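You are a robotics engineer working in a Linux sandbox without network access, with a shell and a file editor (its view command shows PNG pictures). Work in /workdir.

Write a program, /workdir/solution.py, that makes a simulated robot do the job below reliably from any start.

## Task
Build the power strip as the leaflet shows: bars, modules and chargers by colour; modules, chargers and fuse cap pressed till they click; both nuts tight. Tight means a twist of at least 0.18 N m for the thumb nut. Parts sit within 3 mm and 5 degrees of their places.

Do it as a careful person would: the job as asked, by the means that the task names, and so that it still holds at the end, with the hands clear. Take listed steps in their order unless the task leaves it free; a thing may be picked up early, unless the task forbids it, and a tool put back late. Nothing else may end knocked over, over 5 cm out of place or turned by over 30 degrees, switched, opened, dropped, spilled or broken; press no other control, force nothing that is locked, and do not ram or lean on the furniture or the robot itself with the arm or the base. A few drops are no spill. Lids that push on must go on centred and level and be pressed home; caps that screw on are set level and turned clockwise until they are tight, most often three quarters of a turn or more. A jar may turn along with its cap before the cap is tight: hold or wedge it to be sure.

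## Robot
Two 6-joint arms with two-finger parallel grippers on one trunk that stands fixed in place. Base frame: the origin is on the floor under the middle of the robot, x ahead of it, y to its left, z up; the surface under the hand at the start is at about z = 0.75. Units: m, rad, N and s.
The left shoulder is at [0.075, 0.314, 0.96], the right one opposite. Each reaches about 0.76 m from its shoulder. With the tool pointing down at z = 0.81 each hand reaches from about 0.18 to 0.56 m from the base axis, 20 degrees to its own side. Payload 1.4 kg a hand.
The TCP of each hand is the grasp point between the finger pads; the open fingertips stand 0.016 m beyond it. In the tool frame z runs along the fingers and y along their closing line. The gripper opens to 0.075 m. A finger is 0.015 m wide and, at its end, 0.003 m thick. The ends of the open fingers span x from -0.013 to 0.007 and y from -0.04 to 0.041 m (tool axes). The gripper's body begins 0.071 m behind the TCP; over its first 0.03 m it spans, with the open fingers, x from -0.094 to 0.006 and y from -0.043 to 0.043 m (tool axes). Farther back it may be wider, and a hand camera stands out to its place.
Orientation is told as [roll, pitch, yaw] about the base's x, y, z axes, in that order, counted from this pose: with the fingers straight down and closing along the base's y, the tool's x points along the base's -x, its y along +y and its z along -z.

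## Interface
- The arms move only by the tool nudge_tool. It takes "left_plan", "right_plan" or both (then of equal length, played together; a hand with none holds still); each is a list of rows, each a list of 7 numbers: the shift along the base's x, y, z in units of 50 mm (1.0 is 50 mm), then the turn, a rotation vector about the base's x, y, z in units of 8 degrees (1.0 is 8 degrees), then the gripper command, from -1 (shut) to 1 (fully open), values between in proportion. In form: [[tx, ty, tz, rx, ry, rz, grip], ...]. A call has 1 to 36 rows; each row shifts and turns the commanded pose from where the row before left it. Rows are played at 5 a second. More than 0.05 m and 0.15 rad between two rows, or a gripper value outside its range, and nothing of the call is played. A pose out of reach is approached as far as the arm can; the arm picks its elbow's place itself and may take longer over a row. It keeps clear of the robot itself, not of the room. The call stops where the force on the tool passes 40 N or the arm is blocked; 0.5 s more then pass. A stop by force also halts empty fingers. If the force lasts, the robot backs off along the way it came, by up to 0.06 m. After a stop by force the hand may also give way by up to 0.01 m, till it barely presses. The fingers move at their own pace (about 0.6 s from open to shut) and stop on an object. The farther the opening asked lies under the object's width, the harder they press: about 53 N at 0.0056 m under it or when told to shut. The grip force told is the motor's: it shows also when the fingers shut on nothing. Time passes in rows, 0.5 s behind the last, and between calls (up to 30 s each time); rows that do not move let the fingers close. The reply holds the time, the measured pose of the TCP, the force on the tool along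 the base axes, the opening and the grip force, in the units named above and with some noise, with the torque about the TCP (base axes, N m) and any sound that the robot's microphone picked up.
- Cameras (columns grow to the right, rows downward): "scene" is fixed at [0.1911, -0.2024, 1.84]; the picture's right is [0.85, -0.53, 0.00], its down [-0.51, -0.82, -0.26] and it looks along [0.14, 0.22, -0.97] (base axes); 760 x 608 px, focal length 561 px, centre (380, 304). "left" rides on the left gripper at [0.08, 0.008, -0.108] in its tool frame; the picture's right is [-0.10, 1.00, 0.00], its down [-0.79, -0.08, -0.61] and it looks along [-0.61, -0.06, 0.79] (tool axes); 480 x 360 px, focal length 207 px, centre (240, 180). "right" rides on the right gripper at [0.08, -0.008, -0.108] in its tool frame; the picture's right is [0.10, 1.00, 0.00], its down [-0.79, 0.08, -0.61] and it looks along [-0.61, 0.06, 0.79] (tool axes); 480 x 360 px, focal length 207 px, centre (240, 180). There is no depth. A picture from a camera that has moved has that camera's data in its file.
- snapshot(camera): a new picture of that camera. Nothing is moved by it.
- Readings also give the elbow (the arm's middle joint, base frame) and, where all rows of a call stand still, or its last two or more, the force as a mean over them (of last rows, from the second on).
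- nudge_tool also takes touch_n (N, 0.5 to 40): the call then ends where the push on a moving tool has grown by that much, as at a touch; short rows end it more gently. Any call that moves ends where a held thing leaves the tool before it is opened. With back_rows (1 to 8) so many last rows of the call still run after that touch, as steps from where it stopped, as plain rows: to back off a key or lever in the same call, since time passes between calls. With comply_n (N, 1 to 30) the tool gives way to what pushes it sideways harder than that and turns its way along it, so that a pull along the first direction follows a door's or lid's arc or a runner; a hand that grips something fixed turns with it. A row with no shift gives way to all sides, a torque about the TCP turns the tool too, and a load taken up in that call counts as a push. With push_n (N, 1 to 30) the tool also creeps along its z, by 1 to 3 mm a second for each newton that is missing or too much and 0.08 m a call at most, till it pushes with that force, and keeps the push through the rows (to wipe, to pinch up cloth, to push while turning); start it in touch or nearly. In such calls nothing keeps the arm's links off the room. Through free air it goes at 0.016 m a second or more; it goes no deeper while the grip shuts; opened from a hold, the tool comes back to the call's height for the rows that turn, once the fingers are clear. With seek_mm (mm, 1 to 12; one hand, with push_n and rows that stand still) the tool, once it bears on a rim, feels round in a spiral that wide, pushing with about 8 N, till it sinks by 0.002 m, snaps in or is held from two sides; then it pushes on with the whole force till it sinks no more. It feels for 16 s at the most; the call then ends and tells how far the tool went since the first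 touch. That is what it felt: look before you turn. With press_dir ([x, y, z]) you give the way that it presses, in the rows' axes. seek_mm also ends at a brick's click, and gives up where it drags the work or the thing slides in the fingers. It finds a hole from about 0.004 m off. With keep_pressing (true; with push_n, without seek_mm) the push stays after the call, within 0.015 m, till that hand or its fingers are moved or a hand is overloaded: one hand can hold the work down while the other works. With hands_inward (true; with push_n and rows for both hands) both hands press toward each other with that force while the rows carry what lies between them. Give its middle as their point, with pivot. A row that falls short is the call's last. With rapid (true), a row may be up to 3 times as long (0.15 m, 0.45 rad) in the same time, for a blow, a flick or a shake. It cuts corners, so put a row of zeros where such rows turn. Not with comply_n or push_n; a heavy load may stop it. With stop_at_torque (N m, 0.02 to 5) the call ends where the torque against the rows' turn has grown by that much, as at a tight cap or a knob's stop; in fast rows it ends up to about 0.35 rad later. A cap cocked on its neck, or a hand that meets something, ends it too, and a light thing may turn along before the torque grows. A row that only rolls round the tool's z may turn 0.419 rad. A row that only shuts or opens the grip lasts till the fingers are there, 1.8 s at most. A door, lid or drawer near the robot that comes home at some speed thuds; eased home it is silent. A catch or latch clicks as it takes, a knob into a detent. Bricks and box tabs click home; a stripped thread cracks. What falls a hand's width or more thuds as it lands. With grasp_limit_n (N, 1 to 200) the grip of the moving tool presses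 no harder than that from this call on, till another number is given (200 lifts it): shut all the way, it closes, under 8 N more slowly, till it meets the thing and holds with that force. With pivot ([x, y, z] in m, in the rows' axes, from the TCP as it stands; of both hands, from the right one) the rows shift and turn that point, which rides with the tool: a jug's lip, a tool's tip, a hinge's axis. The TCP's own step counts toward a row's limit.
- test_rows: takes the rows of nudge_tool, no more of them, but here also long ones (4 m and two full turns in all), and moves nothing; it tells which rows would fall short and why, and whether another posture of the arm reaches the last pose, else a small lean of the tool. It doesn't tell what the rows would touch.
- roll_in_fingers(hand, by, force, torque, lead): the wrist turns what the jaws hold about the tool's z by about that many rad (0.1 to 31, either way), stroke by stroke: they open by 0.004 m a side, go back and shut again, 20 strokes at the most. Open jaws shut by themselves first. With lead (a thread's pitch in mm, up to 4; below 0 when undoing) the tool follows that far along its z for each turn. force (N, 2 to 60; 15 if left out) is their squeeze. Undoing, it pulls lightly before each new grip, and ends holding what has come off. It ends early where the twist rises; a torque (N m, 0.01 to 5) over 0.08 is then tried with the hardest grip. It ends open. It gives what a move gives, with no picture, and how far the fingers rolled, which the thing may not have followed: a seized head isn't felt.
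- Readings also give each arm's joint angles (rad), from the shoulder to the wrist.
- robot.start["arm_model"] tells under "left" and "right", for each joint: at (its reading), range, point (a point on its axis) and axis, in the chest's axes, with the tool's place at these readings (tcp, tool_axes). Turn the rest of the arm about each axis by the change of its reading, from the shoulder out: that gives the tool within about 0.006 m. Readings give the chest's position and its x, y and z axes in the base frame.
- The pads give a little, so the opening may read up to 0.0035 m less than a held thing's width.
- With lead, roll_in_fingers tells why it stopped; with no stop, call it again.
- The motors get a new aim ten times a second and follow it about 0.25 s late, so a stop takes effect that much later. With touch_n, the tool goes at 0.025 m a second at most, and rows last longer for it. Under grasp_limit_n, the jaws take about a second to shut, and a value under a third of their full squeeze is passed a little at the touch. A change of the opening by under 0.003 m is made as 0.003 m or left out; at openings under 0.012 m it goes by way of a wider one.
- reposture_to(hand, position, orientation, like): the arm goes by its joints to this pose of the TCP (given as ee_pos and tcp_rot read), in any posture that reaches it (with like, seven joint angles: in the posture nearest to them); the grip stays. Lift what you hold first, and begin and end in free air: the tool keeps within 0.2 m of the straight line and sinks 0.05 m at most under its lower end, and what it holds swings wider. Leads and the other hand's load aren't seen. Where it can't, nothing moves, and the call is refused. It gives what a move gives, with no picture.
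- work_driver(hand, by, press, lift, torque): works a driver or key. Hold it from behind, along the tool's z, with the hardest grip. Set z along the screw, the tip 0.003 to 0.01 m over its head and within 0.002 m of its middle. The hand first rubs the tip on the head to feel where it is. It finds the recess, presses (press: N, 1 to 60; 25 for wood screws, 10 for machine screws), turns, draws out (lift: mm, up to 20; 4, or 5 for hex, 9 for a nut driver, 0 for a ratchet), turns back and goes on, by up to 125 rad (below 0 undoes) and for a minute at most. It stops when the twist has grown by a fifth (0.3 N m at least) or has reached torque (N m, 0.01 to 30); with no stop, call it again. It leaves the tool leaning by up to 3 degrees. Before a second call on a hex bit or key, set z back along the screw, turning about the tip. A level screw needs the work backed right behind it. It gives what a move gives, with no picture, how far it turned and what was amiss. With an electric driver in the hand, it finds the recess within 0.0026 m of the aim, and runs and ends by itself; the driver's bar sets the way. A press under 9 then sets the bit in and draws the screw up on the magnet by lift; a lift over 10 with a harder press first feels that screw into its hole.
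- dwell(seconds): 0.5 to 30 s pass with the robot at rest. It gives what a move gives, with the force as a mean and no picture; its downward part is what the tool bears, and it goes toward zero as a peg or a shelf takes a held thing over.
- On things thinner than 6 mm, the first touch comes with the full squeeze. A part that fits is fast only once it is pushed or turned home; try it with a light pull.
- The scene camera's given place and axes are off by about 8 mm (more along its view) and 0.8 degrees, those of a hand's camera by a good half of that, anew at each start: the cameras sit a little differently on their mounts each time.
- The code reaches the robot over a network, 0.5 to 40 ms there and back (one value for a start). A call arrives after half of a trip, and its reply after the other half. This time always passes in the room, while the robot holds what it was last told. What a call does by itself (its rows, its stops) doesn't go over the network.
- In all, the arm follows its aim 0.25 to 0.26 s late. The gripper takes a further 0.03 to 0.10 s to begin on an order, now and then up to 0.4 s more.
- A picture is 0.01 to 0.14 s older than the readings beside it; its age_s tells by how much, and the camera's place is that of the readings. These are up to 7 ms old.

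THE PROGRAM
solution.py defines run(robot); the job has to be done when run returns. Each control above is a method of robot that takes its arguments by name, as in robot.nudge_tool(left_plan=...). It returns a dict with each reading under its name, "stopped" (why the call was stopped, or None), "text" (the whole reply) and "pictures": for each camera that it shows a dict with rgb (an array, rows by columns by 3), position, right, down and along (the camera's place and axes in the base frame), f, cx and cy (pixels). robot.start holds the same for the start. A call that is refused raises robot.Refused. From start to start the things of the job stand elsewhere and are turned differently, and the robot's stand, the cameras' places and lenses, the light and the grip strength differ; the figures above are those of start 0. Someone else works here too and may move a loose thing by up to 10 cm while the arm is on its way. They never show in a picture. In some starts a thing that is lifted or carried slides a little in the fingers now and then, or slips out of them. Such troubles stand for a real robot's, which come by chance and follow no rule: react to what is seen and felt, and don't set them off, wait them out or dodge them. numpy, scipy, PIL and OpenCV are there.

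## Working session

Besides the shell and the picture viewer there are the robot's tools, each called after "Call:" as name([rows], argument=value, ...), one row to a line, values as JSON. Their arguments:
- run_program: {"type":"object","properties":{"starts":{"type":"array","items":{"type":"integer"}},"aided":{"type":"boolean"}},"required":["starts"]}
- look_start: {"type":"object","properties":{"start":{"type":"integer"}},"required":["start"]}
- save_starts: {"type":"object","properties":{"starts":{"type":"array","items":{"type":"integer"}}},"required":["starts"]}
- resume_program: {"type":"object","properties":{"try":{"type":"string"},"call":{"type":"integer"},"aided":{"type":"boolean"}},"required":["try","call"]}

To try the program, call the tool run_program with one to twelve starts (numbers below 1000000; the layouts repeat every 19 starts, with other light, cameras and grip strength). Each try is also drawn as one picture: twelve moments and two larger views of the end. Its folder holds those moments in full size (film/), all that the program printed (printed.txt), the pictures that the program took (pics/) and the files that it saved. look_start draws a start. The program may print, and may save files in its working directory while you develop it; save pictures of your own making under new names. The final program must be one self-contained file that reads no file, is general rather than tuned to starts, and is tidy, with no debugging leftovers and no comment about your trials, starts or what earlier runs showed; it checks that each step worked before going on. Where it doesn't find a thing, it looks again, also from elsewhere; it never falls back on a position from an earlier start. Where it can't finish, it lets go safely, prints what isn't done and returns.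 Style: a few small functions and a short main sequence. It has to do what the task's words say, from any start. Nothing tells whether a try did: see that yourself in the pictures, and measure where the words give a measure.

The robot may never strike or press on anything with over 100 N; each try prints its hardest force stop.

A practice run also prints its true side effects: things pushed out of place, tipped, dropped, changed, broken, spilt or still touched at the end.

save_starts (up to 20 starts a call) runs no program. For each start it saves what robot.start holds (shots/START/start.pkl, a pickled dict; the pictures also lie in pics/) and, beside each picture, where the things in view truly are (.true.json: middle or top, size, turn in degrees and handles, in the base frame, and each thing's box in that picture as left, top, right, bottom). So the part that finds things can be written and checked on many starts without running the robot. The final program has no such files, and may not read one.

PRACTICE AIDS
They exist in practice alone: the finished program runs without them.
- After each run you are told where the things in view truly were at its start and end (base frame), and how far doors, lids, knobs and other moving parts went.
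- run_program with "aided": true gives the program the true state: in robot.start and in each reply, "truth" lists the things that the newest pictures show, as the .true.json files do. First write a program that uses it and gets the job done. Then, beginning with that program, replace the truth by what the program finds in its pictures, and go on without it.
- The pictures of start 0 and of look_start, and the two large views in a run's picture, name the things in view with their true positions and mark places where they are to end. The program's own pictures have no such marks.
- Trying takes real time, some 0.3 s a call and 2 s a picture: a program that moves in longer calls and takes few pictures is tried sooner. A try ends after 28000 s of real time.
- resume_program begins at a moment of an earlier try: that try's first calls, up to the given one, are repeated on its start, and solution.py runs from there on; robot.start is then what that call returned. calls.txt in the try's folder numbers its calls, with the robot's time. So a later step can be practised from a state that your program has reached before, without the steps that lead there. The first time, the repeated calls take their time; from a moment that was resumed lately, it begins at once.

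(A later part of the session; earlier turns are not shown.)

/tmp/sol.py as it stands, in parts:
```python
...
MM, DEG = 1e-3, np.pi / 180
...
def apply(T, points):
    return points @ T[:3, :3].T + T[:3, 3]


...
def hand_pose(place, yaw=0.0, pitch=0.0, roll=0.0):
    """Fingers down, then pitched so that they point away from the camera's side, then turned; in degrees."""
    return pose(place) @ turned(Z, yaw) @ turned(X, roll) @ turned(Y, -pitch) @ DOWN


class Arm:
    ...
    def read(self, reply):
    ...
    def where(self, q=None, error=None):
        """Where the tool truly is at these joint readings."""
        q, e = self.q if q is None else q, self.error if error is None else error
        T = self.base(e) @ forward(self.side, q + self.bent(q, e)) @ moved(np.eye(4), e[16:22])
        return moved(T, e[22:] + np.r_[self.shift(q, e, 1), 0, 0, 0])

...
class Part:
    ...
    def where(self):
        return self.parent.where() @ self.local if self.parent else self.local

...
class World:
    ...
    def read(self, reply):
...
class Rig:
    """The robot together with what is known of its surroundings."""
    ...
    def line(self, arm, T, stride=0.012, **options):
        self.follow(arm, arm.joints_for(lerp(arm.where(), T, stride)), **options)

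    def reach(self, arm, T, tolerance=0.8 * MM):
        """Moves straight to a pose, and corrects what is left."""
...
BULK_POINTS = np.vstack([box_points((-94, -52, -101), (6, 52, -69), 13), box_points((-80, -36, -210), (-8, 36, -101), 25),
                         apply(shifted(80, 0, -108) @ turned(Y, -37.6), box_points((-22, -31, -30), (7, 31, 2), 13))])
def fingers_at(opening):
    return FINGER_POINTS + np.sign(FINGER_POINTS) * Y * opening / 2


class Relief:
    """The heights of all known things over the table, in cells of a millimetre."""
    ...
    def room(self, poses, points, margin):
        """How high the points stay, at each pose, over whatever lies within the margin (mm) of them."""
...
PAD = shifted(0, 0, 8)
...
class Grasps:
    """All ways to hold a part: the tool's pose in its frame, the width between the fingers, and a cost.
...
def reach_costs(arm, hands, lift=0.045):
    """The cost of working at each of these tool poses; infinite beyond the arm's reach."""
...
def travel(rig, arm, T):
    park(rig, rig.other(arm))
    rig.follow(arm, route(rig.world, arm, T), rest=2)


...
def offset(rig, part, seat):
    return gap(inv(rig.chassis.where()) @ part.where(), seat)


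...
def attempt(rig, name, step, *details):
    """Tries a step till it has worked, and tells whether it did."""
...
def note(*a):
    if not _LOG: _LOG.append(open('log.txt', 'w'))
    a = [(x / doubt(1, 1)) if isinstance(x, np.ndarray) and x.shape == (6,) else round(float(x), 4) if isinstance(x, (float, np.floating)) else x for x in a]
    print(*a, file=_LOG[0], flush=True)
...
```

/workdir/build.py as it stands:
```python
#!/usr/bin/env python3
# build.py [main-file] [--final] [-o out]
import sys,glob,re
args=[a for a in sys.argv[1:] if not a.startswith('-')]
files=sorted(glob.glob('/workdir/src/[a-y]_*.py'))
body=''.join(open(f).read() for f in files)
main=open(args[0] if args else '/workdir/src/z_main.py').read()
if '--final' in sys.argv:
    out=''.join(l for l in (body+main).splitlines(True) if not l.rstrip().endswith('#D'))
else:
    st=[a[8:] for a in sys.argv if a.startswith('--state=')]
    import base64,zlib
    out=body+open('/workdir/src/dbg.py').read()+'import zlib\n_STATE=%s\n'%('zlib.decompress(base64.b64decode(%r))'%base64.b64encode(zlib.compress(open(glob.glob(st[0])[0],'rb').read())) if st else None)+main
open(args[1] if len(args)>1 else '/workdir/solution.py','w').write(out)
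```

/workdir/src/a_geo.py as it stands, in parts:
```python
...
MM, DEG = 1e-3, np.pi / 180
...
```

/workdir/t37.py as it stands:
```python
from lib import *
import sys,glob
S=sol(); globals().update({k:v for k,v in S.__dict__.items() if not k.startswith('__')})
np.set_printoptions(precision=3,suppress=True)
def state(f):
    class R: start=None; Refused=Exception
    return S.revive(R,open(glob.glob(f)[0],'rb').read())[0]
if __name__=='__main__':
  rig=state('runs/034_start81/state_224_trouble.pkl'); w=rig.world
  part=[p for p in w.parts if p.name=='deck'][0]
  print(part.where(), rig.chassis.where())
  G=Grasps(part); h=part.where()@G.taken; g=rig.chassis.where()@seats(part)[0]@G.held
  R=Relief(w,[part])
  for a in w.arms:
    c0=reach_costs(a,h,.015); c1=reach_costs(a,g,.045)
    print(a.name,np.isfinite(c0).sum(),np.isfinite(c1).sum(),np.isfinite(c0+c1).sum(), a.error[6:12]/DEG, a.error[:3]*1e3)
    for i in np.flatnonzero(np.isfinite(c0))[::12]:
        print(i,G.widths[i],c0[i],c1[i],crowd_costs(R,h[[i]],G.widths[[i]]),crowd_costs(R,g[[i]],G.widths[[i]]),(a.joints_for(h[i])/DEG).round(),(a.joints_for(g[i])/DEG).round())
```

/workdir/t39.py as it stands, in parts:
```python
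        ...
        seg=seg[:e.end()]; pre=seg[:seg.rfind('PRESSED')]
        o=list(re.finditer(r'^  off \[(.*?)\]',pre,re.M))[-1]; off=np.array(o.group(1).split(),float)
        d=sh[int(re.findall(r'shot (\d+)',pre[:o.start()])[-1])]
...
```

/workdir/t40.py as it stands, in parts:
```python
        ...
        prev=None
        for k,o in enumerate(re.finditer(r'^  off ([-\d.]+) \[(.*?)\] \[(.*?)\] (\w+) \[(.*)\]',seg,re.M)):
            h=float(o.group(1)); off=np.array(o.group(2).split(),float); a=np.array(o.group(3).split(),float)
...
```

View /workdir/v/a.png

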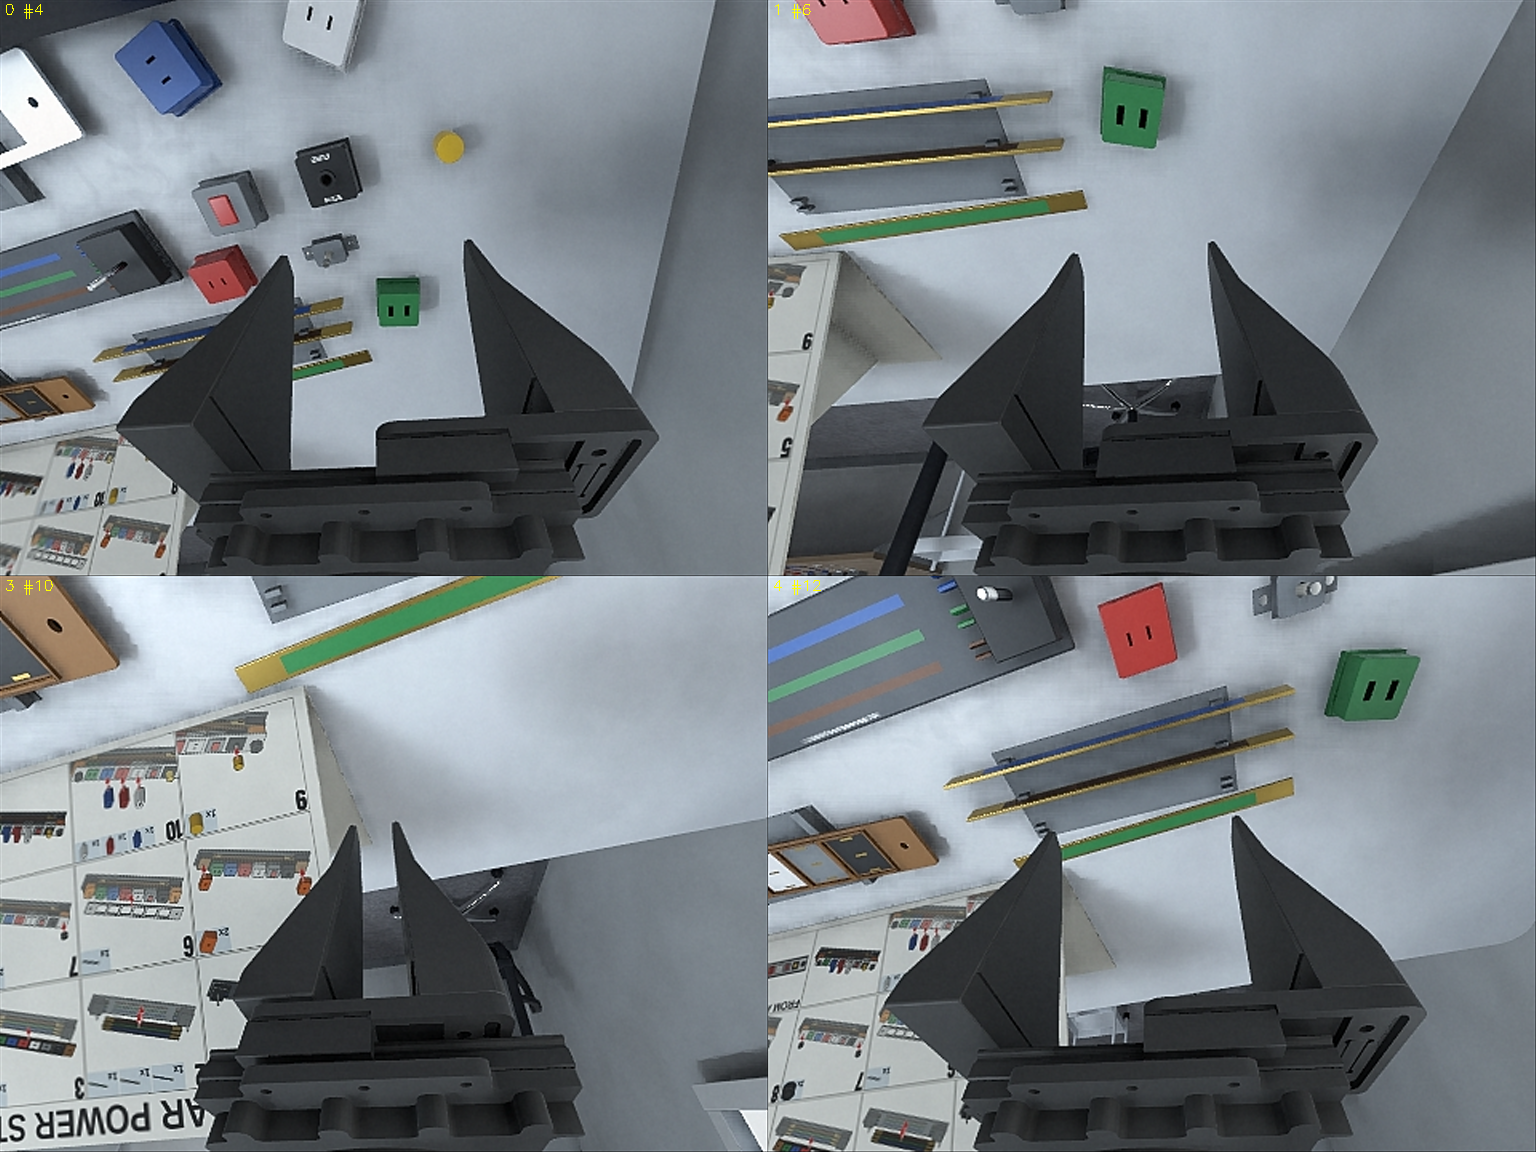

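```bash
cd /workdir && X='^see|shot|route|KEEP'; F() { sed -E 's/ felt \[[^]]*\]//; s/lag \[[^]]*\] //'; }; ./st 036_start96 '===== install blue charger' 60 "$X" 150 | F | sed '/TROUBLE/q' | tail -24; echo;  ./st 036_start99 '===== install white charger' 60 "$X" 150 | F| sed '/TROUBLE/q' | tail -22; echo;  ./st 036_start99 '===== install red charger' 90 "$X|miss" 150 | F | grep -E "^way|TRUE|TROU|stopp|in hand|G: 200"
```

```text
===== install blue charger
way blue charger 10.8266 [(1, 1773, 2)] 2 2
#1374 2025.2 l 19 at [259.3 479.8 949.1] F [-0.4 -0.8 0.5] w 19.7
#1375 2029.9 r 20 at [435.7 -381.8 819.8] F [1.1 -0.6 -0.2] w 58.1
guess blue charger [441.7 -349.7 761.4] [-1. -0. 0.] 0.8785
guess blue charger [431.7 -392.5 761.4] [-1. -0. 0.] 0.7505
#1378 2031.4 r 4 at [431.9 -379.6 792.6] F [0.5 0.7 0.9] w 47.0
 miss [-2.3 2.3 -1.3 1.3 -0.1 0.3]
#1379 2032.3 r 2 at [434.2 -382.6 792.9] F [-0.4 1. -0.1] w 47.0
 miss [0.1 -0.7 -1. 0.1 -0.4 -0.1]
#1381 2033.9 r 4 at [436.2 -383.8 772. ] F [-0.9 1.7 1.6] w 47.0
 miss [2.1 -1.8 4.4 -0. -0.5 0. ]
#1382 2034.8 r 2 at [436.6 -383.9 771.8] F [2. -2.4 6.5] w 47.0
 miss [2.4 -1.8 4.2 -0.1 -0.5 -0.3]
#1383 2035.7 r 2 at [436.2 -383.6 771.8] F [1.5 -1.3 6.2] w 47.0
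 miss [2.1 -1.6 4.2 -0.3 -0.9 -0.2]
#1384 2036.6 r 2 at [436.2 -383.6 771.6] F [0.7 -0.2 4.3] w 47.0
 miss [2. -1.6 4. -0.1 -0.5 -0.1]
#1385 2037.6 r 2 at [436.2 -383.7 771.5] F [1. -0.8 4.2] w 47.0
 miss [2. -1.7 3.9 -0.1 -0.4 -0.2]
#1386 2038.5 r 2 at [436. -384. 771.1] F [0.1 -2. 7. ] w 47.0
 miss [1.8 -2. 3.5 -0.3 -0.4 -0.1]
TROUBLE blue charger the hand cannot get there

way white charger 10.68 [(1, 1773, 2)] 2 2
#1183 1838.4 l 15 at [259.9 479.9 952. ] F [0.6 -0.2 0.4] w 34.6
#1184 1843.4 r 22 at [528.5 -324.9 812.4] F [0.3 -0. 0.2] w 57.8
guess white charger [542.8 -296. 761.3] [-1. -0. -0.] 0.9464
guess white charger [523.8 -335.6 761.3] [-1. -0. -0.] 0.6293
#1187 1844.8 r 3 at [527.8 -326.1 793.7] F [0.3 0.7 -0.7] w 46.7
 miss [-0.7 -0.1 0.4 -0.7 1.5 0.3]
#1188 1845.8 r 2 at [528. -325.5 793.4] F [0.6 0.7 0.3] w 46.7
 miss [-0.6 0.4 0.1 0. 0.8 0.1]
#1190 1847.3 r 4 at [527.3 -326. 771.1] F [-1.3 0. 1.5] w 46.7
 miss [-1.2 -0.1 3.8 -0.1 0. 0.3]
#1191 1848.2 r 2 at [532.7 -327.9 771.9] F [-1. 0.5 -0.4] w 46.7
 miss [4.2 -1.9 4.6 -0.4 -1. -0.1]
#1192 1849.2 r 2 at [532.3 -327.5 771.2] F [-1.4 -0.2 5.4] w 46.7
 miss [3.8 -1.6 3.9 -0.3 -0.9 -0.1]
#1193 1850.1 r 2 at [531.9 -327.3 771.3] F [0.9 -0.3 3.1] w 46.7
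 miss [3.3 -1.4 4. -0.2 -0.8 0.1]
#1194 1851.0 r 2 at [532. -327.4 771.1] F [-0.2 -0.3 4.8] w 46.7
 miss [3.4 -1.5 3.8 -0.2 -0.8 0. ]
#1195 1851.9 r 2 at [532.4 -327.6 770.8] F [0. 1.2 6.9] w 46.5
 miss [3.8 -1.7 3.5 -0.2 -0.7 -0.3]
TROUBLE white charger the hand cannot get there

way red charger 18.1711 [(0, 3548, 51), (0, 1828, 1)] 2 41
 TRUE red charger est [376.9 -111.9 762.5] -115.3 true None
#1270 1975.7 l 2 {G: 200} at [369.2 -110.8 783.8] F [-0.8 1. 1.1] w 42.9
 TRUE red charger est [375.3 -110.2 787.9] -117.2 true None
in hand [1.2 -0.3 0.4 -0.6 0.6 -0.6] 0.0429
#1274 1980.0 l 44 at [411.5 -73. 879.8] F [-0.2 -0. 0.3] w 0.0 stopped in row 5 (left hand): the held thing left the tool
TROUBLE red charger the arm was stopped
#1275 1982.1 l 2 {G: 200} at [411.5 -73. 879.8] F [0.5 -0.1 0. ] w 15.0
way red charger 14.4689 [(1, 1817, 130), (1, 1773, 2)] 2 18
TROUBLE red charger it lies another way round
way red charger 14.6425 [(1, 1818, 145), (0, 1827, 1)] 2 16
TROUBLE red charger it is not where it was
```

```bash
cd /workdir && cat ins.py | head -30; F() { sed -E 's/ felt \[[^]]*\]//; s/lag \[[^]]*\] //'; }; ./st 036_start105 '===== install white module' 150 '^see \w+ (deck|\w+ bar|(black|grey|red|blue|green) module|fuse)|shot|route|KEEP|miss|^#' 130 | F | head -75
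```

```text
# ins.py RUN 'name' [nth] [from] [to]: insertion steps with truth relative to chassis
from lib import *
import sys,re
S=sol(); S.note=lambda *a:None
run,name=sys.argv[1:3]; nth,lo,hi=[int(x) for x in sys.argv[3:]+['0','0','999'][len(sys.argv)-3:]]
sh=light(run); log=open('runs/%s/log.txt'%run).read()
seg=log.split(' over %s RSS'%name)[nth+1]; seg=seg[:re.search(r'^(PLACED|TROUBLE).*',seg,re.M).end()]
q=''; k=0
for l in seg.split('\n'):
    m=re.match(r'#\d+ shot (\d+)',l)
    if m: last=int(m.group(1))
    m=re.match(r'see (.)\w+ %s \d+ (\S+) (.)'%name,l)
    if m: q+=' %s%s%s'%(m.group(1),m.group(2)[1:],'!'*(m.group(3)=='T'))
    m=re.match(r'  off ([-\d.]+) \[(.*?)\] \[(.*?)\] (\w+) \[(.*)\]',l)
    if m or l.startswith(('PRESSED','PLACED','TROUBLE')):
        T=[t for i in (last,last-1) for t in sh[i]['truth'] or []]; tt=''
        ch=[t for t in T if t['name']=='strip chassis']; a=[a for a in sh[last]['arms'] if a['held'] is not None]
        c=sorted([t for t in T if S._nm(t['name'])==name],key=lambda t:S.size(t['centre']-a[0]['reading'][:3,3]) if a else 0)
        if ch and c: tt='T%s t%s y%d'%((S.turn(-S.Z*ch[0]['yaw']*S.DEG)@(np.array(c[0]['centre'])-ch[0]['centre'])*1e3).round(),c[0].get('tilt'),(c[0]['yaw']-ch[0]['yaw']+90)%180-90)
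        if lo<=k<hi: print(re.sub(' +',' ','%d%s %s | %s'%(last,q,tt,'h%s ->[%s] %s F%s'%(m.group(1),m.group(2),'HOP '+m.group(3) if m.group(4)=='True' else '',m.group(5).split()[2]) if m else l)).replace('[ ','[').replace(' ]',']'))
        q=''; k+=1
===== install white module
way white module 3.3528 [(0, 50, 2)] 2 2
see left white module 202 0.8 False [0.4 0.7 0.5 -0. 0. -0.5]
guess white module [336.2 459.4 750.3] [-0. -0. 1.] 0.7974
see left white module 202 0.59 False [0.4 0.7 0.5 -0.2 0.1 -0.5]
guess white module [336.1 459.4 750.3] [-0. -0. 1.] 0.5905
see left white module 202 0.78 False [-0.1 -0.1 -0. 0. -0. -0.1]
see left white module 202 0.74 False [0.3 0.1 -0.4 0. -0. 0.1]
see left white module 202 0.73 False [0.1 0.1 -0. 0. -0. 0.1]
 TRUE white module est [336.1 459.3 764.3] 154.6 true {[0.337, 0.458, 0.764], 'yaw': -25.0, 'tilt': 0}
see left white module 202 0.8 False [0.1 -0.1 -0.1 1. 0.3 0. ]
 TRUE white module est [337.3 459.6 793.8] 154.6 true {[0.338, 0.458, 0.793], 'yaw': -25.0, 'tilt': 0}
in hand [-0.7 0.1 -0.3 -0.3 1. -0.1] 0.0394
see right chassis 500 0.61 False [-1.1 -1. 0.7 0.1 -0.2 -0.2]
see right white module 217 0.71 False [0.7 2.1 -0.6 0.4 -0.1 0.2]
see left white module 202 0.86 False [0. 0. 0. 0. 0. 0.]
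see left chassis 276 0.98 False [0.1 -0. -0.2 0.1 0. 0. ]
see left white module 202 0.84 False [0. 0. 0. 0. 0. 0.]
see left chassis 252 0.97 False [-0.1 -0. 0.1 0. -0. -0. ]
see right chassis 500 0.56 False [-0.1 -0.4 0.3 0. -0. -0. ]
see right white module 208 0.72 False [0. 0.1 0. 0.1 -0. 0.1]
 off 28.8 [-2.3 -1.1 13.5 -0.1 -0.1 0.1] [0. -0.] False [0.6 0.1 1.2]
see left white module 178 0.79 False [0. 0. 0. 0. 0. 0.]
see left chassis 228 0.95 False [-0.2 -0.4 0.5 0.1 -0. 0. ]
see right chassis 500 0.56 False [-0.1 -0.4 0.3 0. -0. -0.1]
see right white module 208 0.76 False [0.1 0.3 0.1 0.1 -0.1 -0. ]
 off 13.9 [0.6 0.7 8.5 0.1 -0.1 0. ] [0. -0.] False [-0.1 -0.6 0.5]
see left white module 178 0.83 False [0. 0. 0. 0. 0. 0.]
see left chassis 224 0.98 False [-0.4 -0.3 0.5 0. -0. -0.1]
see right chassis 500 0.56 False [0. -0.2 0.2 0. -0. -0. ]
see right white module 204 0.74 False [0. 0.2 0.1 0. 0. -0. ]
 off 8.4 [-0.4 0.2 4.3 0.1 0.1 -0. ] [0. -0.] False [0.5 0.3 0.4]
see left white module 132 0.85 False [0. 0. 0. 0. 0. 0.]
see left chassis 215 0.98 False [0. -0.3 0.5 0. -0. 0.1]
see right chassis 500 0.62 False [-0.1 -0.3 0.4 0.1 -0.1 -0. ]
see right white module 202 0.74 False [-0. -0.1 0.1 -0. 0. -0. ]
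 off 4.2 [-0.6 -0.2 3.2 0.1 0.1 -0.1] [0. -0.] False [-0.4 0.5 2.3]
see left white module 129 0.92 False [0. 0. 0. 0. 0. 0.]
see left chassis 212 0.98 False [-0.5 -0.2 0.6 -0. -0. 0. ]
see right chassis 500 0.65 False [-0. -0.2 0.3 0.1 -0.1 -0. ]
see right white module 201 0.77 False [0.1 0.1 -0.3 -0. 0.1 0. ]
 off 3.3 [-0.7 0.4 7.7 0. 0.2 -0. ] [-0. 0.] True [0.1 -0.9 -1.8]
see left white module 156 0.88 False [0. 0. 0. 0. 0. 0.]
see left chassis 220 0.98 False [0. -0.2 0.5 -0. 0. 0. ]
see right chassis 500 0.69 False [-0.1 -0.1 0.3 0.1 -0. 0. ]
see right white module 203 0.8 False [-0. -0.2 0. 0. 0. -0. ]
 off 7.2 [0.5 1.5 5.2 0.1 -0.1 0.2] [-0. 0.] False [-0.1 0.5 0.3]
see left white module 153 0.84 False [0. 0. 0. 0. 0. 0.]
see left chassis 219 0.97 False [-0.3 -0.6 0.7 0. 0.1 -0.1]
see right chassis 500 0.66 False [0. -0.1 0.1 0. -0. -0. ]
see right white module 202 0.72 False [-0. -0.1 0. -0. 0. -0. ]
 off 5.6 [-0.9 0.4 3.5 -0. 0.4 -0.1] [-0. 0.] False [-0.1 0.6 0.3]
see left white module 129 0.87 False [0. 0. 0. 0. 0. 0.]
see left chassis 212 0.97 False [0.1 -0.4 0.5 0. -0. 0. ]
see right chassis 500 0.6 False [-0.1 -0.1 0.2 0. -0. -0. ]
see right white module 201 0.72 False [0.1 -0.1 -0.1 -0. 0. -0. ]
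 off 3.5 [-0.7 0.1 3.3 -0. 0.3 0.4] [-0. 0.] False [0.6 0.2 2.2]
see left white module 129 0.92 False [0. 0. 0. 0. 0. 0.]
see left chassis 214 0.98 False [-0.1 -0.3 0.6 -0.1 -0. 0. ]
see right chassis 500 0.64 False [-0.2 -0. 0.4 0.1 -0.1 0. ]
see right white module 201 0.71 False [0.1 -0.1 -0.2 0. 0. -0. ]
 off 3.4 [-1. -1. 6.7 -0.3 0.4 -0.3] [0. -0.4] True [-0.3 -0.6 -1.7]
see left white module 153 0.81 False [0. 0. 0. 0. 0. 0.]
see left chassis 210 0.97 False [-0.1 -0.3 0.4 0. -0. 0. ]
see right chassis 500 0.63 False [-0.2 -0. 0.3 0.1 -0.1 0. ]
see right white module 202 0.73 False [0.1 -0.5 -0. -0. -0. -0.1]
 off 6.3 [-0.9 -0.7 3.2 -0. 0.3 0.1] [0. -0.4] False [0.2 0. 2.6]
see left white module 129 0.87 False [0. 0. 0. 0. 0. 0.]
see left chassis 212 0.97 False [-0.1 -0.4 0.7 -0.1 -0. 0.1]
see right chassis 500 0.62 False [-0.2 0.1 0.3 0.1 -0. 0. ]
see right white module 201 0.71 False [0.3 -0. -0.5 -0.1 0.1 -0. ]
 off 3.4 [-1.5 -0.4 3.2 -0. 0.3 0. ] [0. -0.4] False [1.6 0.4 2.9]
see left white module 127 0.88 False [0. 0. 0. 0. 0. 0.]
see left chassis 211 0.97 False [-0. -0.4 0.5 -0. -0.1 0.1]
see right chassis 500 0.6 False [-0.2 -0. 0.2 0.1 -0. -0. ]
```

```bash
cd /workdir && export OMP_NUM_THREADS=1 && cat > t46.py <<'E'
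from t37 import *
import re
np.set_printoptions(precision=1,suppress=True,linewidth=200)
for d in sorted(glob.glob('runs/036_*'))+sorted(glob.glob('runs/034_*')):
    log=open(d+'/log.txt').read(); out=''
    for c in ('black','grey','white','red','blue','green'):
        f=glob.glob(d+'/state_*_over_%s_module.pkl'%c); g=[x for x in glob.glob(d+'/state_*_%s_module.pkl'%c) if 'over' not in x]
        if not g: continue
        seg=log.split('over %s module RSS'%c)[-1]; seg=seg[:seg.index('PLACED')+80]
        offs=re.findall(r'^  off ([-\d.]+) \[(.*?)\] \[(.*?)\] (\w+)',seg,re.M)
        hops=sum(o[3]=='True' for o in offs)
        ent=np.array(re.findall(r'^  off \[(.*?)\]',seg,re.M)[-1].split(),float)
        r=state(f[-1]); deck=[p for p in r.kit if p.name=='deck'][0]; o=offset(r,deck,deck.seat)*1e3
        r2=state(g[-1]); deck=[p for p in r2.kit if p.name=='deck'][0]; o2=offset(r2,deck,deck.seat)*1e3
        out+='\n   %-6s h%-2d entry %s deck before %s after %s'%(c,hops,ent[:3],o[:3],o2[:3])
    if out: print(d[5:],out)
E
python3 t46.py | awk 'NR<=49'
```

```text
036_start100 
   black  h0  entry [ 0.4 -0.5  1.7] deck before [ 0.4 -0.4 -0.1] after [ 0.2 -0.3 -0.1]
   grey   h0  entry [0.3 0.1 1.5] deck before [ 0.2 -0.3 -0.1] after [ 0.1 -0.2 -0.1]
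   white  h0  entry [-0.3  0.4  2.1] deck before [ 0.1 -0.2 -0.1] after [ 0.2 -0.1 -0.1]
   red    h0  entry [-0.4 -0.5  1.7] deck before [ 0.1 -0.1  0. ] after [ 0.3 -0.  -0. ]
   blue   h0  entry [0.2 0.3 1.7] deck before [ 0.3 -0.  -0. ] after [ 0.4  0.1 -0.1]
   green  h0  entry [0.3 0.6 1.9] deck before [ 0.4  0.1 -0.1] after [ 0.4  0.2 -0. ]
036_start104 
   black  h0  entry [ 0.6 -0.4  1.8] deck before [ 1.  -0.6 -0.3] after [ 0.8 -0.5 -0.4]
   grey   h0  entry [-0.4 -0.   1.3] deck before [ 0.8 -0.3 -0.6] after [ 1.  -0.1 -0.7]
   white  h1  entry [-0.3  0.6  2.3] deck before [ 1.  -0.1 -0.7] after [ 1.   0.1 -0.4]
   red    h0  entry [-0.6 -0.6  2. ] deck before [ 1.   0.1 -0.4] after [ 1.   0.1 -0.3]
   blue   h0  entry [-0.3  0.3  1.9] deck before [ 1.   0.1 -0.3] after [ 1.   0.1 -0.2]
   green  h0  entry [ 0.4 -0.2  2.1] deck before [ 1.   0.1 -0.2] after [ 1.   0.1 -0.2]
036_start105 
   black  h0  entry [0.4 0.7 1. ] deck before [-0.1 -0.3 -0.2] after [ 0.2 -0.4 -0.2]
   grey   h0  entry [0.7 0.2 1.2] deck before [ 0.2 -0.4 -0.2] after [ 0.3 -0.1 -0.2]
   white  h12 entry [-1.7 -0.3  4.5] deck before [ 0.3 -0.2 -0.2] after [-0.1 -0.1  1. ]
   red    h6  entry [-1.6 -0.1  2.8] deck before [-0.1 -0.1  1. ] after [-0.3 -0.2  1.2]
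   blue   h1  entry [-0.1  0.2  1.8] deck before [-0.3 -0.2  1.2] after [-0.3 -0.2  1.2]
   green  h1  entry [ 0.2 -0.2  1.4] deck before [-0.3 -0.2  1.2] after [-0.3 -0.2  1.2]
036_start106 
   black  h0  entry [-0.1 -1.4  2. ] deck before [ 0.2 -0.6  0.3] after [ 0.2 -0.9 -0. ]
   grey   h0  entry [-0.  -0.7  1.5] deck before [ 0.2 -0.9 -0. ] after [ 0.4 -0.7 -0.1]
   white  h7  entry [-1.8 -0.3  3. ] deck before [ 0.4 -0.7 -0.1] after [ 0.4 -0.3  0.2]
   red    h2  entry [-1.  -0.4  2.5] deck before [ 0.5 -0.3  0.2] after [ 0.4 -0.2  0.2]
   blue   h0  entry [-0.2 -0.1  1. ] deck before [ 0.4 -0.2  0.2] after [ 0.9 -0.2  0.2]
   green  h0  entry [ 0.3 -0.1  1.3] deck before [ 0.9 -0.2  0.2] after [ 1.  -0.2  0.1]
036_start107 
   black  h0  entry [ 0.  -0.5  1.4] deck before [-0.4 -0.5  0.1] after [ 0.  -0.7 -0.1]
   grey   h0  entry [-0.5 -0.2  1.6] deck before [ 0.  -0.7 -0.1] after [ 0.4 -0.6 -0.1]
   white  h11 entry [-1.1 -0.3  4. ] deck before [ 0.3 -0.6 -0.2] after [ 0.1 -0.6  0.5]
   red    h5  entry [0.3 0.1 2.7] deck before [ 0.1 -0.6  0.5] after [ 0.2 -0.4  0.6]
   blue   h1  entry [0.5 0.3 1.7] deck before [ 0.1 -0.4  0.5] after [ 0.1 -0.3  0.5]
   green  h1  entry [0.6 0.4 1.6] deck before [ 0.  -0.3  0.5] after [ 0.  -0.3  0.5]
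036_start96 
   black  h0  entry [-0.3 -1.   1.4] deck before [-0.1 -0.6  0.2] after [-0.3 -0.7 -0.1]
   grey   h0  entry [-0.1 -0.3  1.2] deck before [-0.3 -0.7 -0.1] after [ 0.2 -0.4 -0.1]
   white  h0  entry [-1.4  0.2  1.3] deck before [ 0.2 -0.4 -0.1] after [ 0.3 -0.3 -0.2]
   red    h0  entry [-0.9 -0.7  1. ] deck before [ 0.3 -0.3 -0.2] after [ 0.3 -0.2 -0.2]
   blue   h0  entry [0.  0.2 1.5] deck before [ 0.3 -0.2 -0.2] after [ 0.4 -0.2 -0. ]
   green  h0  entry [ 0.8 -0.5  1.3] deck before [ 0.4 -0.2 -0. ] after [ 0.5 -0.  -0.1]
036_start98 
   black  h0  entry [-0.2  0.1  1.9] deck before [-0.3 -0.3  0.4] after [-0.1 -0.3  0.3]
   grey   h1  entry [-0.4 -0.2  1.6] deck before [-0.1 -0.3  0.2] after [ 0.1 -0.1  0.3]
   white  h4  entry [-0.7 -0.7  1.7] deck before [ 0.1 -0.1  0.3] after [-0.  -0.1  0.8]
   red    h0  entry [ 0.4 -1.4  1.4] deck before [-0.1 -0.1  0.7] after [-0.1 -0.3  1. ]
   blue   h0  entry [ 0.  -0.2  1.7] deck before [-0.1 -0.3  1. ] after [-0.2 -0.3  1. ]
   green  h0  entry [ 0.7 -0.3  2. ] deck before [-0.2 -0.3  1. ] after [-0.2 -0.3  1. ]
```

```bash
cd /workdir && cat > t47.py <<'E'
import re,glob,sys
for d in sorted(glob.glob('runs/%s_*'%sys.argv[1])):
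    log=open(d+'/log.txt').read()
    for m in re.finditer(r'^KEEP \d+ over (%s) RSS'%sys.argv[2],log,re.M):
        seg=log[m.end():]; e=re.search(r'^(PLACED|TROUBLE).*',seg,re.M); seg=seg[:e.end()]
        out=''; prev=None
        for l in seg.split('\n'):
            o=re.match(r'^  off ([-\d.]+) \[(.*?)\] \[(.*?)\] (\w+)',l)
            if o:
                if o[4]=='True' and prev: out+=' %s(%s,%s)'%(o[1],prev[0],prev[1])
                prev=o[2].split()
            o=re.match(r'^  off \[(.*?)\]',l)
            if o: out+=' P%s(%s,%s)'%tuple(o[1].split()[i] for i in (2,0,1))
            if l.startswith('PRESSED'): out+='>'+l.split()[1][0]+':'+l[l.index('[')+1:].split()[2]
        if out.count('(')>int(sys.argv[3]): print(d[14:],m[1],out[:330],'|',e[0][:6],e[0][e[0].find('[')+1:].split()[2])
E
python3 t47.py 036 '\w+ module' 1; python3 t47.py 036 'thumb nut' 0;  python3 t47.py 036 '\w+ charger' 1;
```

```text
104 white module  2.2(-0.2,0.2) P2.3(-0.3,0.6)>T:1.4 | PLACED 0.6
105 white module  3.3(-0.6,-0.2) 3.4(-0.7,0.1) 3.5(-1.5,-0.4) 5.9(1.8,-0.2) 3.7(-0.8,-0.2) 6.3(2.2,0.7) 4.1(-1.2,-0.2) 6.8(1.,-0.3) 6.7(1.4,0.6) 4.4(-1.7,0.4) 6.7(1.2,-0.8) 6.8(1.,1.5) P4.5(-1.7,-0.3)>T:3.3 | PLACED 3.2
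105 red module  5.2(1.3,1.5) 3.0(-1.,-0.1) 5.4(0.8,-0.4) 3.1(-1.4,-0.2) 3.3(-2.2,0.1) 5.5(1.4,-0.1) P2.8(-1.6,-0.1)>T:1.6 | PLACED 1.9
105 blue module  2.2(-0.1,0.4) P1.8(-0.1,0.2)>T:0.7 | PLACED 0.7
105 green module  2.3(0.9,-0.3) P1.4(0.2,-0.2)>T:0.4 | PLACED 0.3
106 white module  2.3(-0.9,-0.5) 2.6(-0.7,-0.2) 2.6(-1.2,-0.3) 5.1(1.6,0.8) 2.9(-1.3,-0.2) 5.5(1.4,0.1) 6.0(2.6,2.6) P3.(-1.8,-0.3)>T:2. | PLACED 1.8
106 red module  2.0(-0.3,0.) 4.3(0.5,0.7) P2.5(-1.,-0.4)>T:1.6 | PLACED 0.9
107 white module  3.3(-0.8,0.1) 3.5(-0.9,-0.) 3.6(-1.1,-0.4) 6.2(2.5,0.8) 3.9(-1.2,-0.5) 6.5(1.2,0.4) 6.4(1.7,1.5) 3.9(-1.2,-0.6) 4.0(-1.3,-0.7) 4.1(-1.2,-0.2) 6.5(0.9,0.3) P4.(-1.1,-0.3)>T:3.2 | PLACED 2.9
107 red module  2.6(0.3,-0.1) 2.6(-0.1,-0.2) 2.7(-0.3,0.7) 2.8(0.4,0.1) 2.8(0.2,0.) P2.7(0.3,0.1)>T:2. | PLACED 1.4
107 blue module  2.1(1.1,0.6) P1.7(0.5,0.3)>T:0.5 | PLACED 0.5
107 green module  2.0(0.7,0.2) P1.6(0.6,0.4)>T:0.9 | PLACED 0.7
98 grey module  2.1(-0.6,0.4) P1.6(-0.4,-0.2)>T:1.1 | PLACED 1.
98 white module  2.7(-0.6,-0.1) 2.6(-0.3,-0.) 2.6(-0.7,-0.2) 2.8(-0.6,-0.2) P1.7(-0.7,-0.7)>T:1.3 | PLACED 0.7
99 white module  2.2(-0.5,0.3) 2.6(-0.5,-0.2) P2.3(-0.2,-0.6)>T:1.1 | PLACED 0.3
99 red module  2.2(0.5,-0.2) P2.1(0.6,-0.1)>T:0.9 | PLACED 0.9
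99 green module  2.1(0.5,0.2) 2.2(0.3,-0.2) P1.9(0.4,0.2)>T:0.6 | PLACED 0.6
100 thumb nut  P2.2(-0.,-0.1)>F:2.4 | PLACED 2.3
100 thumb nut  P0.7(-0.,0.9)>F:0.7 | PLACED 1.3
104 thumb nut  P2.1(-0.4,-0.8)>F:2.3 | PLACED 2.3
104 thumb nut  P2.(-0.,0.3)>F:2.1 | PLACED 1.9
105 thumb nut  8.4(0.5,2.2) P2.2(-0.1,0.3)>F:2.2 | PLACED 2.1
105 thumb nut  P2.4(0.1,-0.1)>F:2.5 | PLACED 2.3
106 thumb nut  P1.9(0.1,-0.1)>F:2.4 | PLACED 2.1
106 thumb nut  2.6(0.1,-0.6) 2.9(-0.1,-0.8) P2.6(-0.2,-0.2)>F:3.1 | PLACED 2.6
107 thumb nut  2.6(-1.2,-0.3) P1.9(-1.,-0.4)>F:2.5 | PLACED 2.5
107 thumb nut  3.3(0.3,-0.5) 3.5(0.1,-0.4) 9.7(-0.6,2.7) 3.8(0.3,-0.7) 4.0(0.,-0.3) 3.9(0.4,-0.3) 4.0(0.3,-0.6) 4.1(-0.2,-0.2) 10.2(-0.2,3.3) P3.6(0.1,-0.3)>F:4. 3.8(0.3,0.4) P3.4(-0.1,0.4)>F:4.4 4.3(0.3,-1.4) 10.3(-0.6,3.5) P3.9(-0.1,0.1)>F:4.2 4.1(0.5,-1.4) P3.9(0.3,-0.5)>F:4.2 4.0(0.2,0.4) | TROUBL nut
107 thumb nut  3.3(-0.,-0.8) 3.1(0.1,-0.7) 3.3(0.4,0.4) 9.3(0.4,2.2) P3.(-0.1,-0.7)>F:3.2 | PLACED 2.6
96 thumb nut  P2.2(-0.1,-0.8)>F:2. | PLACED 1.7
96 thumb nut  P1.5(-0.4,0.1)>F:1.6 | PLACED 2.3
98 thumb nut  2.7(-1.,-0.4) P2.5(-0.7,0.1)>F:2.9 | PLACED 2.8
98 thumb nut  2.9(-0.1,-0.6) 3.2(-0.,-0.3) 8.3(-0.2,-0.1) 8.4(0.,0.) P3.3(0.1,-0.6)>F:3.3 | PLACED 3.2
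99 thumb nut  P1.2(-0.3,0.3)>F:1. | PLACED 2.1
99 thumb nut  P0.7(0.4,-0.4)>F:1.2 | PLACED 1.
104 white charger  15.6(-0.4,0.2) P8.5(-0.1,-0.5)>T:0.1 | PLACED -0.1
107 white charger  12.7(-1.2,0.) P10.1(-0.1,-0.6)>T:-0.7 | PLACED 1.3
107 red charger  12.8(0.3,-1.) 12.8(0.3,-0.7) 17.4(-0.8,0.9) 17.3(-0.5,1.6) 17.7(-0.1,-0.2) P11.8(0.5,-1.1)>T:2.2 | PLACED 2.
96 white charger  14.6(-2.8,1.5) 14.1(0.5,1.4) 14.6(-1.4,0.2) P9.(1.5,0.5)>T:-1.9 | PLACED -0.6
99 blue charger  14.2(-1.2,-0.2) P9.1(-1.,-1.2)>T:0.5 | PLACED 0.2
```

```bash
cd /workdir && export OMP_NUM_THREADS=1 && cat > t48.py <<'E'
from t37 import *
np.set_printoptions(precision=1,suppress=True,linewidth=200)
for f,nm,idx in (('runs/036_start96/state_1386_trouble.pkl','blue charger',1773),('runs/036_start99/state_1195_trouble.pkl','white charger',1773)):
    rig=state(f); w=rig.world; part=[p for p in w.parts if p.name==nm][0]; G=Grasps(part); arm=w.arms[1]
    for i in (idx,1827,1828,1817):
        h=part.where()@G.taken[i]; pts=apply(h,fingers_at(G.widths[i]+.014))
        print(i,((G.held[i]@PAD)[:3,3]*1e3),'tool z',h[:3,2],'x',h[:3,0],'lowest',pts[:,2].min()*1e3, 'at',fingers_at(.047)[pts[:,2].argmin()]*1e3)
    print('now lowest',apply(arm.where(),fingers_at(arm.width))[:,2].min()*1e3, arm.q/DEG)
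E
python3 t48.py;  F() { sed -E 's/ felt \[[^]]*\]//; s/lag \[[^]]*\] //'; }; grep -h -A14 "^way .* charger" runs/036_*/log.txt | grep "^way" | sort | uniq -c | cut -c1-80; ./st 036_start96 'TROUBLE blue charger' 22 '^see|shot|route|KEEP' 130 | F
```

```text
1773 [ 0.  0. 28.] tool z [ 0.1  0.6 -0.8] x [0.2 0.8 0.6] lowest 752.5381021741382 at [-4.2 26.2 16. ]
1827 [ 0. -0. 28.] tool z [ 0.2  0.7 -0.6] x [-0.1 -0.6 -0.8] lowest 751.396737415538 at [  6.3 -26.2  16. ]
1828 [ 0.  0. 28.] tool z [ 0.2  0.8 -0.6] x [-0.1 -0.6 -0.8] lowest 751.6098130349409 at [  6.3 -26.2  16. ]
1817 [ 0.  0. 28.] tool z [-0. -0. -1.] x [-0.2 -1.   0. ] lowest 753.3502079526191 at [ -4.2 -26.2  16. ]
now lowest 755.9498312967246 [-32.   56.7  87.8  52.2  36.9 -65.1]
1773 [ 0.  0. 28.] tool z [ 0.3  0.6 -0.8] x [0.3 0.7 0.6] lowest 752.294347479779 at [-4.2 26.2 16. ]
1827 [ 0. -0. 28.] tool z [ 0.3  0.7 -0.6] x [-0.3 -0.6 -0.8] lowest 751.1548243089718 at [  6.3 -26.2  16. ]
1828 [ 0.  0. 28.] tool z [ 0.4  0.7 -0.6] x [-0.2 -0.5 -0.8] lowest 751.378254596095 at [  6.3 -26.2  16. ]
1817 [ 0.  0. 28.] tool z [-0.  0. -1.] x [-0.4 -0.9 -0. ] lowest 753.0810944177621 at [  6.3 -26.2  16. ]
now lowest 755.6444036872713 [-20.7  55.5  89.5  28.2  42.6 -92.3]
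      1 way blue charger 10.6378 [(1, 1773, 2)] 2 2
      1 way blue charger 10.8266 [(1, 1773, 2)] 2 2
      1 way blue charger 10.9937 [(1, 1826, 2)] 2 2
      1 way blue charger 13.9062 [(1, 1817, 188), (1, 1773, 2)] 2 23
      1 way blue charger 3.1212 [(1, 3276, 2)] 2 2
      1 way blue charger 3.3735 [(1, 3277, 2)] 2 2
      1 way blue charger 3.7212 [(1, 3277, 2)] 2 2
      1 way red charger 10.6124 [(1, 1773, 2)] 2 2
      1 way red charger 14.4689 [(1, 1817, 130), (1, 1773, 2)] 2 18
      1 way red charger 14.6425 [(1, 1818, 145), (0, 1827, 1)] 2 16
      1 way red charger 17.7854 [(1, 3508, 144), (1, 1773, 2)] 2 10
      1 way red charger 18.1711 [(0, 3548, 51), (0, 1828, 1)] 2 41
      1 way red charger 3.1286 [(1, 3276, 2)] 2 2
      1 way red charger 4.4049 [(1, 3279, 2)] 2 2
      1 way red charger 5.2199 [(1, 3280, 2)] 2 2
      1 way red charger 7.5366 [(1, 1625, 2)] 2 2
      1 way white charger 10.68 [(1, 1773, 2)] 2 2
      1 way white charger 10.9254 [(1, 1773, 2)] 2 2
      1 way white charger 11.0307 [(1, 1827, 2)] 2 2
      1 way white charger 12.3229 [(1, 1775, 2)] 2 2
      1 way white charger 13.4423 [(1, 1780, 132), (0, 1827, 1)] 2 22
      1 way white charger 5.5921 [(1, 3280, 2)] 2 2
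      1 way white charger 9.9271 [(0, 1827, 1)] 2 2
TROUBLE blue charger the hand cannot get there
way blue charger 10.9937 [(1, 1826, 2)] 2 2
#1387 2048.2 r 29 at [426.4 -378. 803.4] F [0.8 -0.7 -0.2] w 58.0
#1389 2049.2 r 2 at [433.9 -379.9 790. ] F [-1.3 -0.1 1.8] w 47.0
 miss [-0.1 2.6 -4.4 -0.9 0.1 0.3]
#1390 2050.1 r 2 at [432.9 -380.1 791.5] F [1.7 -0.2 -0.3] w 47.0
 miss [-1.2 2.4 -3. -0.1 0.3 0.3]
#1391 2051.0 r 2 at [433.7 -381.4 793.8] F [0.5 0.1 -1. ] w 47.0
 miss [-0.3 1.2 -0.7 -0. 0.3 0.2]
#1393 2052.5 r 4 at [431.9 -380.9 767. ] F [-0.3 0.4 0.7] w 47.0
 miss [-2.2 1.7 0.3 0.1 0.1 -0. ]
#1394 2053.4 r 2 at [432.1 -381.3 767.1] F [-0.8 -0.3 0.4] w 47.0
 miss [-2.1 1.3 0.4 0.1 0.4 0.3]
#1395 2054.3 r 2 at [434.6 -382.6 767.1] F [0.4 0.4 1.1] w 47.0
 miss [0.5 -0.1 0.4 0.2 0.1 -0.5]
 TRUE blue charger est [438.5 -363.5 761. ] -133.1 true None
#1397 2055.6 r 2 {G: 200} at [435. -382.6 767. ] F [-1. 0.5 0.2] w 32.1
#1398 2057.5 r 7 at [435.2 -382.7 796.5] F [0.8 -0.4 -1.7] w 32.1
 TRUE blue charger est [440.3 -364.6 790.5] 139.8 true None
in hand [-0.2 0.1 0.1 -0.1 -0.3 -0.2] 0.0321
#1401 2068.0 r 46 at [544.8 -108. 883.9] F [-2.8 0. 0.1] w 32.1
#1402 2072.9 l 21 at [521.4 72.1 890.5] F [-0.8 0.4 0.2] w 19.7
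```

```bash
cd /workdir && for f in runs/036_*/log.txt runs/034_*/log.txt; do awk -v f=$f '/^way .* charger.*\[\(., (177[3-5]|182[6-8]),/{on=1; print f, $2,$5,$6; last=""} on&&/^#.* at /{pl=$0} on&&/miss/{last=last" "$0} on&&/TRUE|TROUBLE/{on=0; n=split(last,a,"miss"); sub(/lag \[[^]]*\]/,"",pl); sub(/felt.*/,"",pl); print "     ", a[n], pl}' $f; done | sed 's/  */ /g' | paste - - | cut -c6-200
```

```text
036_start106/log.txt white [(1, 1775,	 [-0.2 -0.1 0.2 0.4 0.2 0.2] #1193 1765.0 r 4 at [ 372.5 -361.4 768.2] F [0. 0.7 0.4] w 47.1 
036_start106/log.txt red [(1, 1773,	 [ 0.4 -0.7 3.6 -0.3 0.3 0.2] #1260 1860.3 r 2 at [ 372.5 -261.3 771.6] F [ 0.6 -0.5 7.3] w 47.0 
036_start107/log.txt white [(1, 1773,	 [ 0.9 -1. 2.5 -0.2 -0.2 -0. ] #1566 2071.9 r 2 at [ 295.2 -464.8 769.1] F [-0.9 -1. 5. ] w 47.0
036_start96/log.txt white [(1, 1827,	 [ 0.6 0.2 1. 0.1 0.1 -0.1] #1259 1891.8 r 2 at [ 622.3 -520.9 768. ] F [-1.5 1.1 -0.7] w 47.0 
036_start96/log.txt blue [(1, 1773,	 [ 1.8 -2. 3.5 -0.3 -0.4 -0.1] #1386 2038.5 r 2 at [ 436. -384. 771.1] F [ 0.1 -2. 7. ] w 47.0
036_start96/log.txt blue [(1, 1826,	 [ 0.5 -0.1 0.4 0.2 0.1 -0.5] #1395 2054.3 r 2 at [ 434.6 -382.6 767.1] F [0.4 0.4 1.1] w 47.0 
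036_start99/log.txt white [(1, 1773,	 [ 3.8 -1.7 3.5 -0.2 -0.7 -0.3] #1195 1851.9 r 2 at [ 532.4 -327.6 770.8] F [0. 1.2 6.9] w 46.5 
036_start99/log.txt white [(0, 1827,	 [-0. -0.3 -0.4 -0.1 -0.1 -0.1] #1225 1905.8 l 2 at [253.3 -95.9 765.4] F [0.2 1.1 0. ] w 46.5
036_start99/log.txt blue [(1, 1773,	 [ 1.8 -0.4 2.7 -0.1 -0.4 -0.2] #1399 2229.2 r 2 at [ 442.1 -332.5 769.9] F [ 0.4 -0.5 7.8] w 47.1
034_start77/log.txt white [(1, 1826,	 [ 0.8 -0.2 0.8 -0.1 -0.1 0.1] #1580 2032.3 r 4 at [ 621.5 -518.3 768.1] F [ 3.4 -1.5 -0.1] w 46.8 stops so far: 1
034_start77/log.txt blue [(1, 1773,	 #1671 2163.4 r 20 at [ 433.9 -376.5 815.3] F [ 0. -0.2 -0.2] w 58.0 stops so far: 1
034_start77/log.txt blue [(1, 1826,	 [ 0.7 0.2 1.4 -0. 0.1 0.1] #1688 2192.0 r 2 at [ 422.9 -295.1 767.7] F [-0.5 0.1 1.7] w 47.0 stops so far: 1
034_start90/log.txt red [(1, 1773,	 [ 0.7 -0.5 2.4 -0. -0.2 -0.1] #1206 1753.5 r 2 at [ 331.1 -452.8 769.7] F [ 0. -0.1 3. ] w 47.1
034_start92/log.txt white [(1, 1773,	 [ 0.8 -0.3 2.7 0. 0.1 -0.3] #1346 1885.4 r 2 at [ 372.4 -357.3 770.2] F [ 0.5 -0.2 5.8] w 47.0
034_start92/log.txt red [(1, 1826,	 [-1.1 0.2 0.2 -0.3 0.3 -0. ] #1381 1939.8 r 2 at [ 377.7 -216.1 767.3] F [-4.9 0. 4.1] w 47.0
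```

```bash
cd /workdir && export OMP_NUM_THREADS=1 && sed -n 1,30p src/a_geo.py && grep -n "def fallen_rests" -A14 src/h_find.py && cat > exp/e21.py <<'E'
def run(robot):
    rig = Rig(robot); attempt(rig, 'survey', take_stock); arm = rig.arms[1]; R = Relief(rig.world)
    spots = [(x, y) for x in np.arange(.3, .5, .02) for y in np.arange(-.55, -.15, .02)]
    P = (0, -10, -20, -25, -30, -35, -40, -45, -50, 0, 20, 40, 50, 0)
    def ok(s, yaw):
        H = np.array([hand_pose([*s, .79], yaw, p) for p in P])
        return (R.room(H, np.vstack([fingers_at(.047), BULK_POINTS]), 25) - Relief(rig.world, rig.world.parts).room(H, np.vstack([fingers_at(.047), BULK_POINTS]), 25)).min() > -1e-3 and np.isfinite(reach_costs(arm, H, .01)).all()
    s, yaw = next((s, yaw) for s in spots for yaw in (0, 45, -45, 90, -90) if ok(s, yaw))
    note('SPOT', s, yaw); arm.opening = .047
    for p in P:
        T = hand_pose([*s, .785 + .012 * (p < -42)], yaw, p)
        travel(rig, arm, T); rig.reach(arm, T, 1.5 * MM); zs = []
        for z in np.arange(T[2, 3] - .004, .752, -.003):
            rig.line(arm, hand_pose([*s, z], yaw, p), learn=0); zs.append((round(arm.where()[2, 3] * 1e3 - 750, 1), float(arm.force[2])))
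            if arm.force[2] > 4: break
        W = arm.where()
        note('PITCH', p, 'model', round((W[2, 3] - apply(W, fingers_at(.047))[:, 2].min()) * 1e3, 1), 'roll', round(W[2, 1] / DEG, 1), [(float(a), b) for a, b in zs[-4:]])
        rig.line(arm, T)
E
python3 build.py exp/e21.py
```

```text
import time  #D
from contextlib import contextmanager
from functools import lru_cache
from itertools import product, repeat

import cv2
import numpy as np
from scipy import fft
from scipy.spatial import ConvexHull
from scipy.spatial.transform import Rotation

MM, DEG = 1e-3, np.pi / 180
TABLE = 0.75
X, Y, Z = np.eye(3)


# ---------------------------------------------------------------- poses

def turn(vector):
    return cv2.Rodrigues(np.array(vector, float))[0]


def turn_vector(matrix):
    return Rotation.from_matrix(matrix).as_rotvec()


def pose(place=(0, 0, 0), axes=np.eye(3)):
    T = np.eye(4)
    T[:3, :3], T[:3, 3] = axes, place
    return T
116:def fallen_rests(part):
117-    """The further ways in which a part may come to lie once it has been moved."""
118-    flat, side, end = (np.eye(4), 0), (turned(X, 90), 0), (turned(Y, 90), 0)
119-    ways = {"bar": [(turned(X, 90), 8)], "deck": [flat], "plate": [flat], "charger": [side], "module": [side, end], "block": [side, end],
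120-            "nut": [(turned(Y, 90) @ turned(Z, 22.5), 0)]}
121-    return [lying(part.shape, *way) for way in ways.get(part.kind, [end])]
122-
123-
124-def best_views(world, views, part):
125-    corners = apply(part.where(), part.shape.corners)
126-    return sorted(views, key=lambda view: -(clarity(world, view, corners[None])[1] ** 0.2).mean())
127-
128-
129-def agreement(world, views, part, count):
130-    """Fits a part to the views that show it best, and tells how well its edges and colours are borne out."""
```

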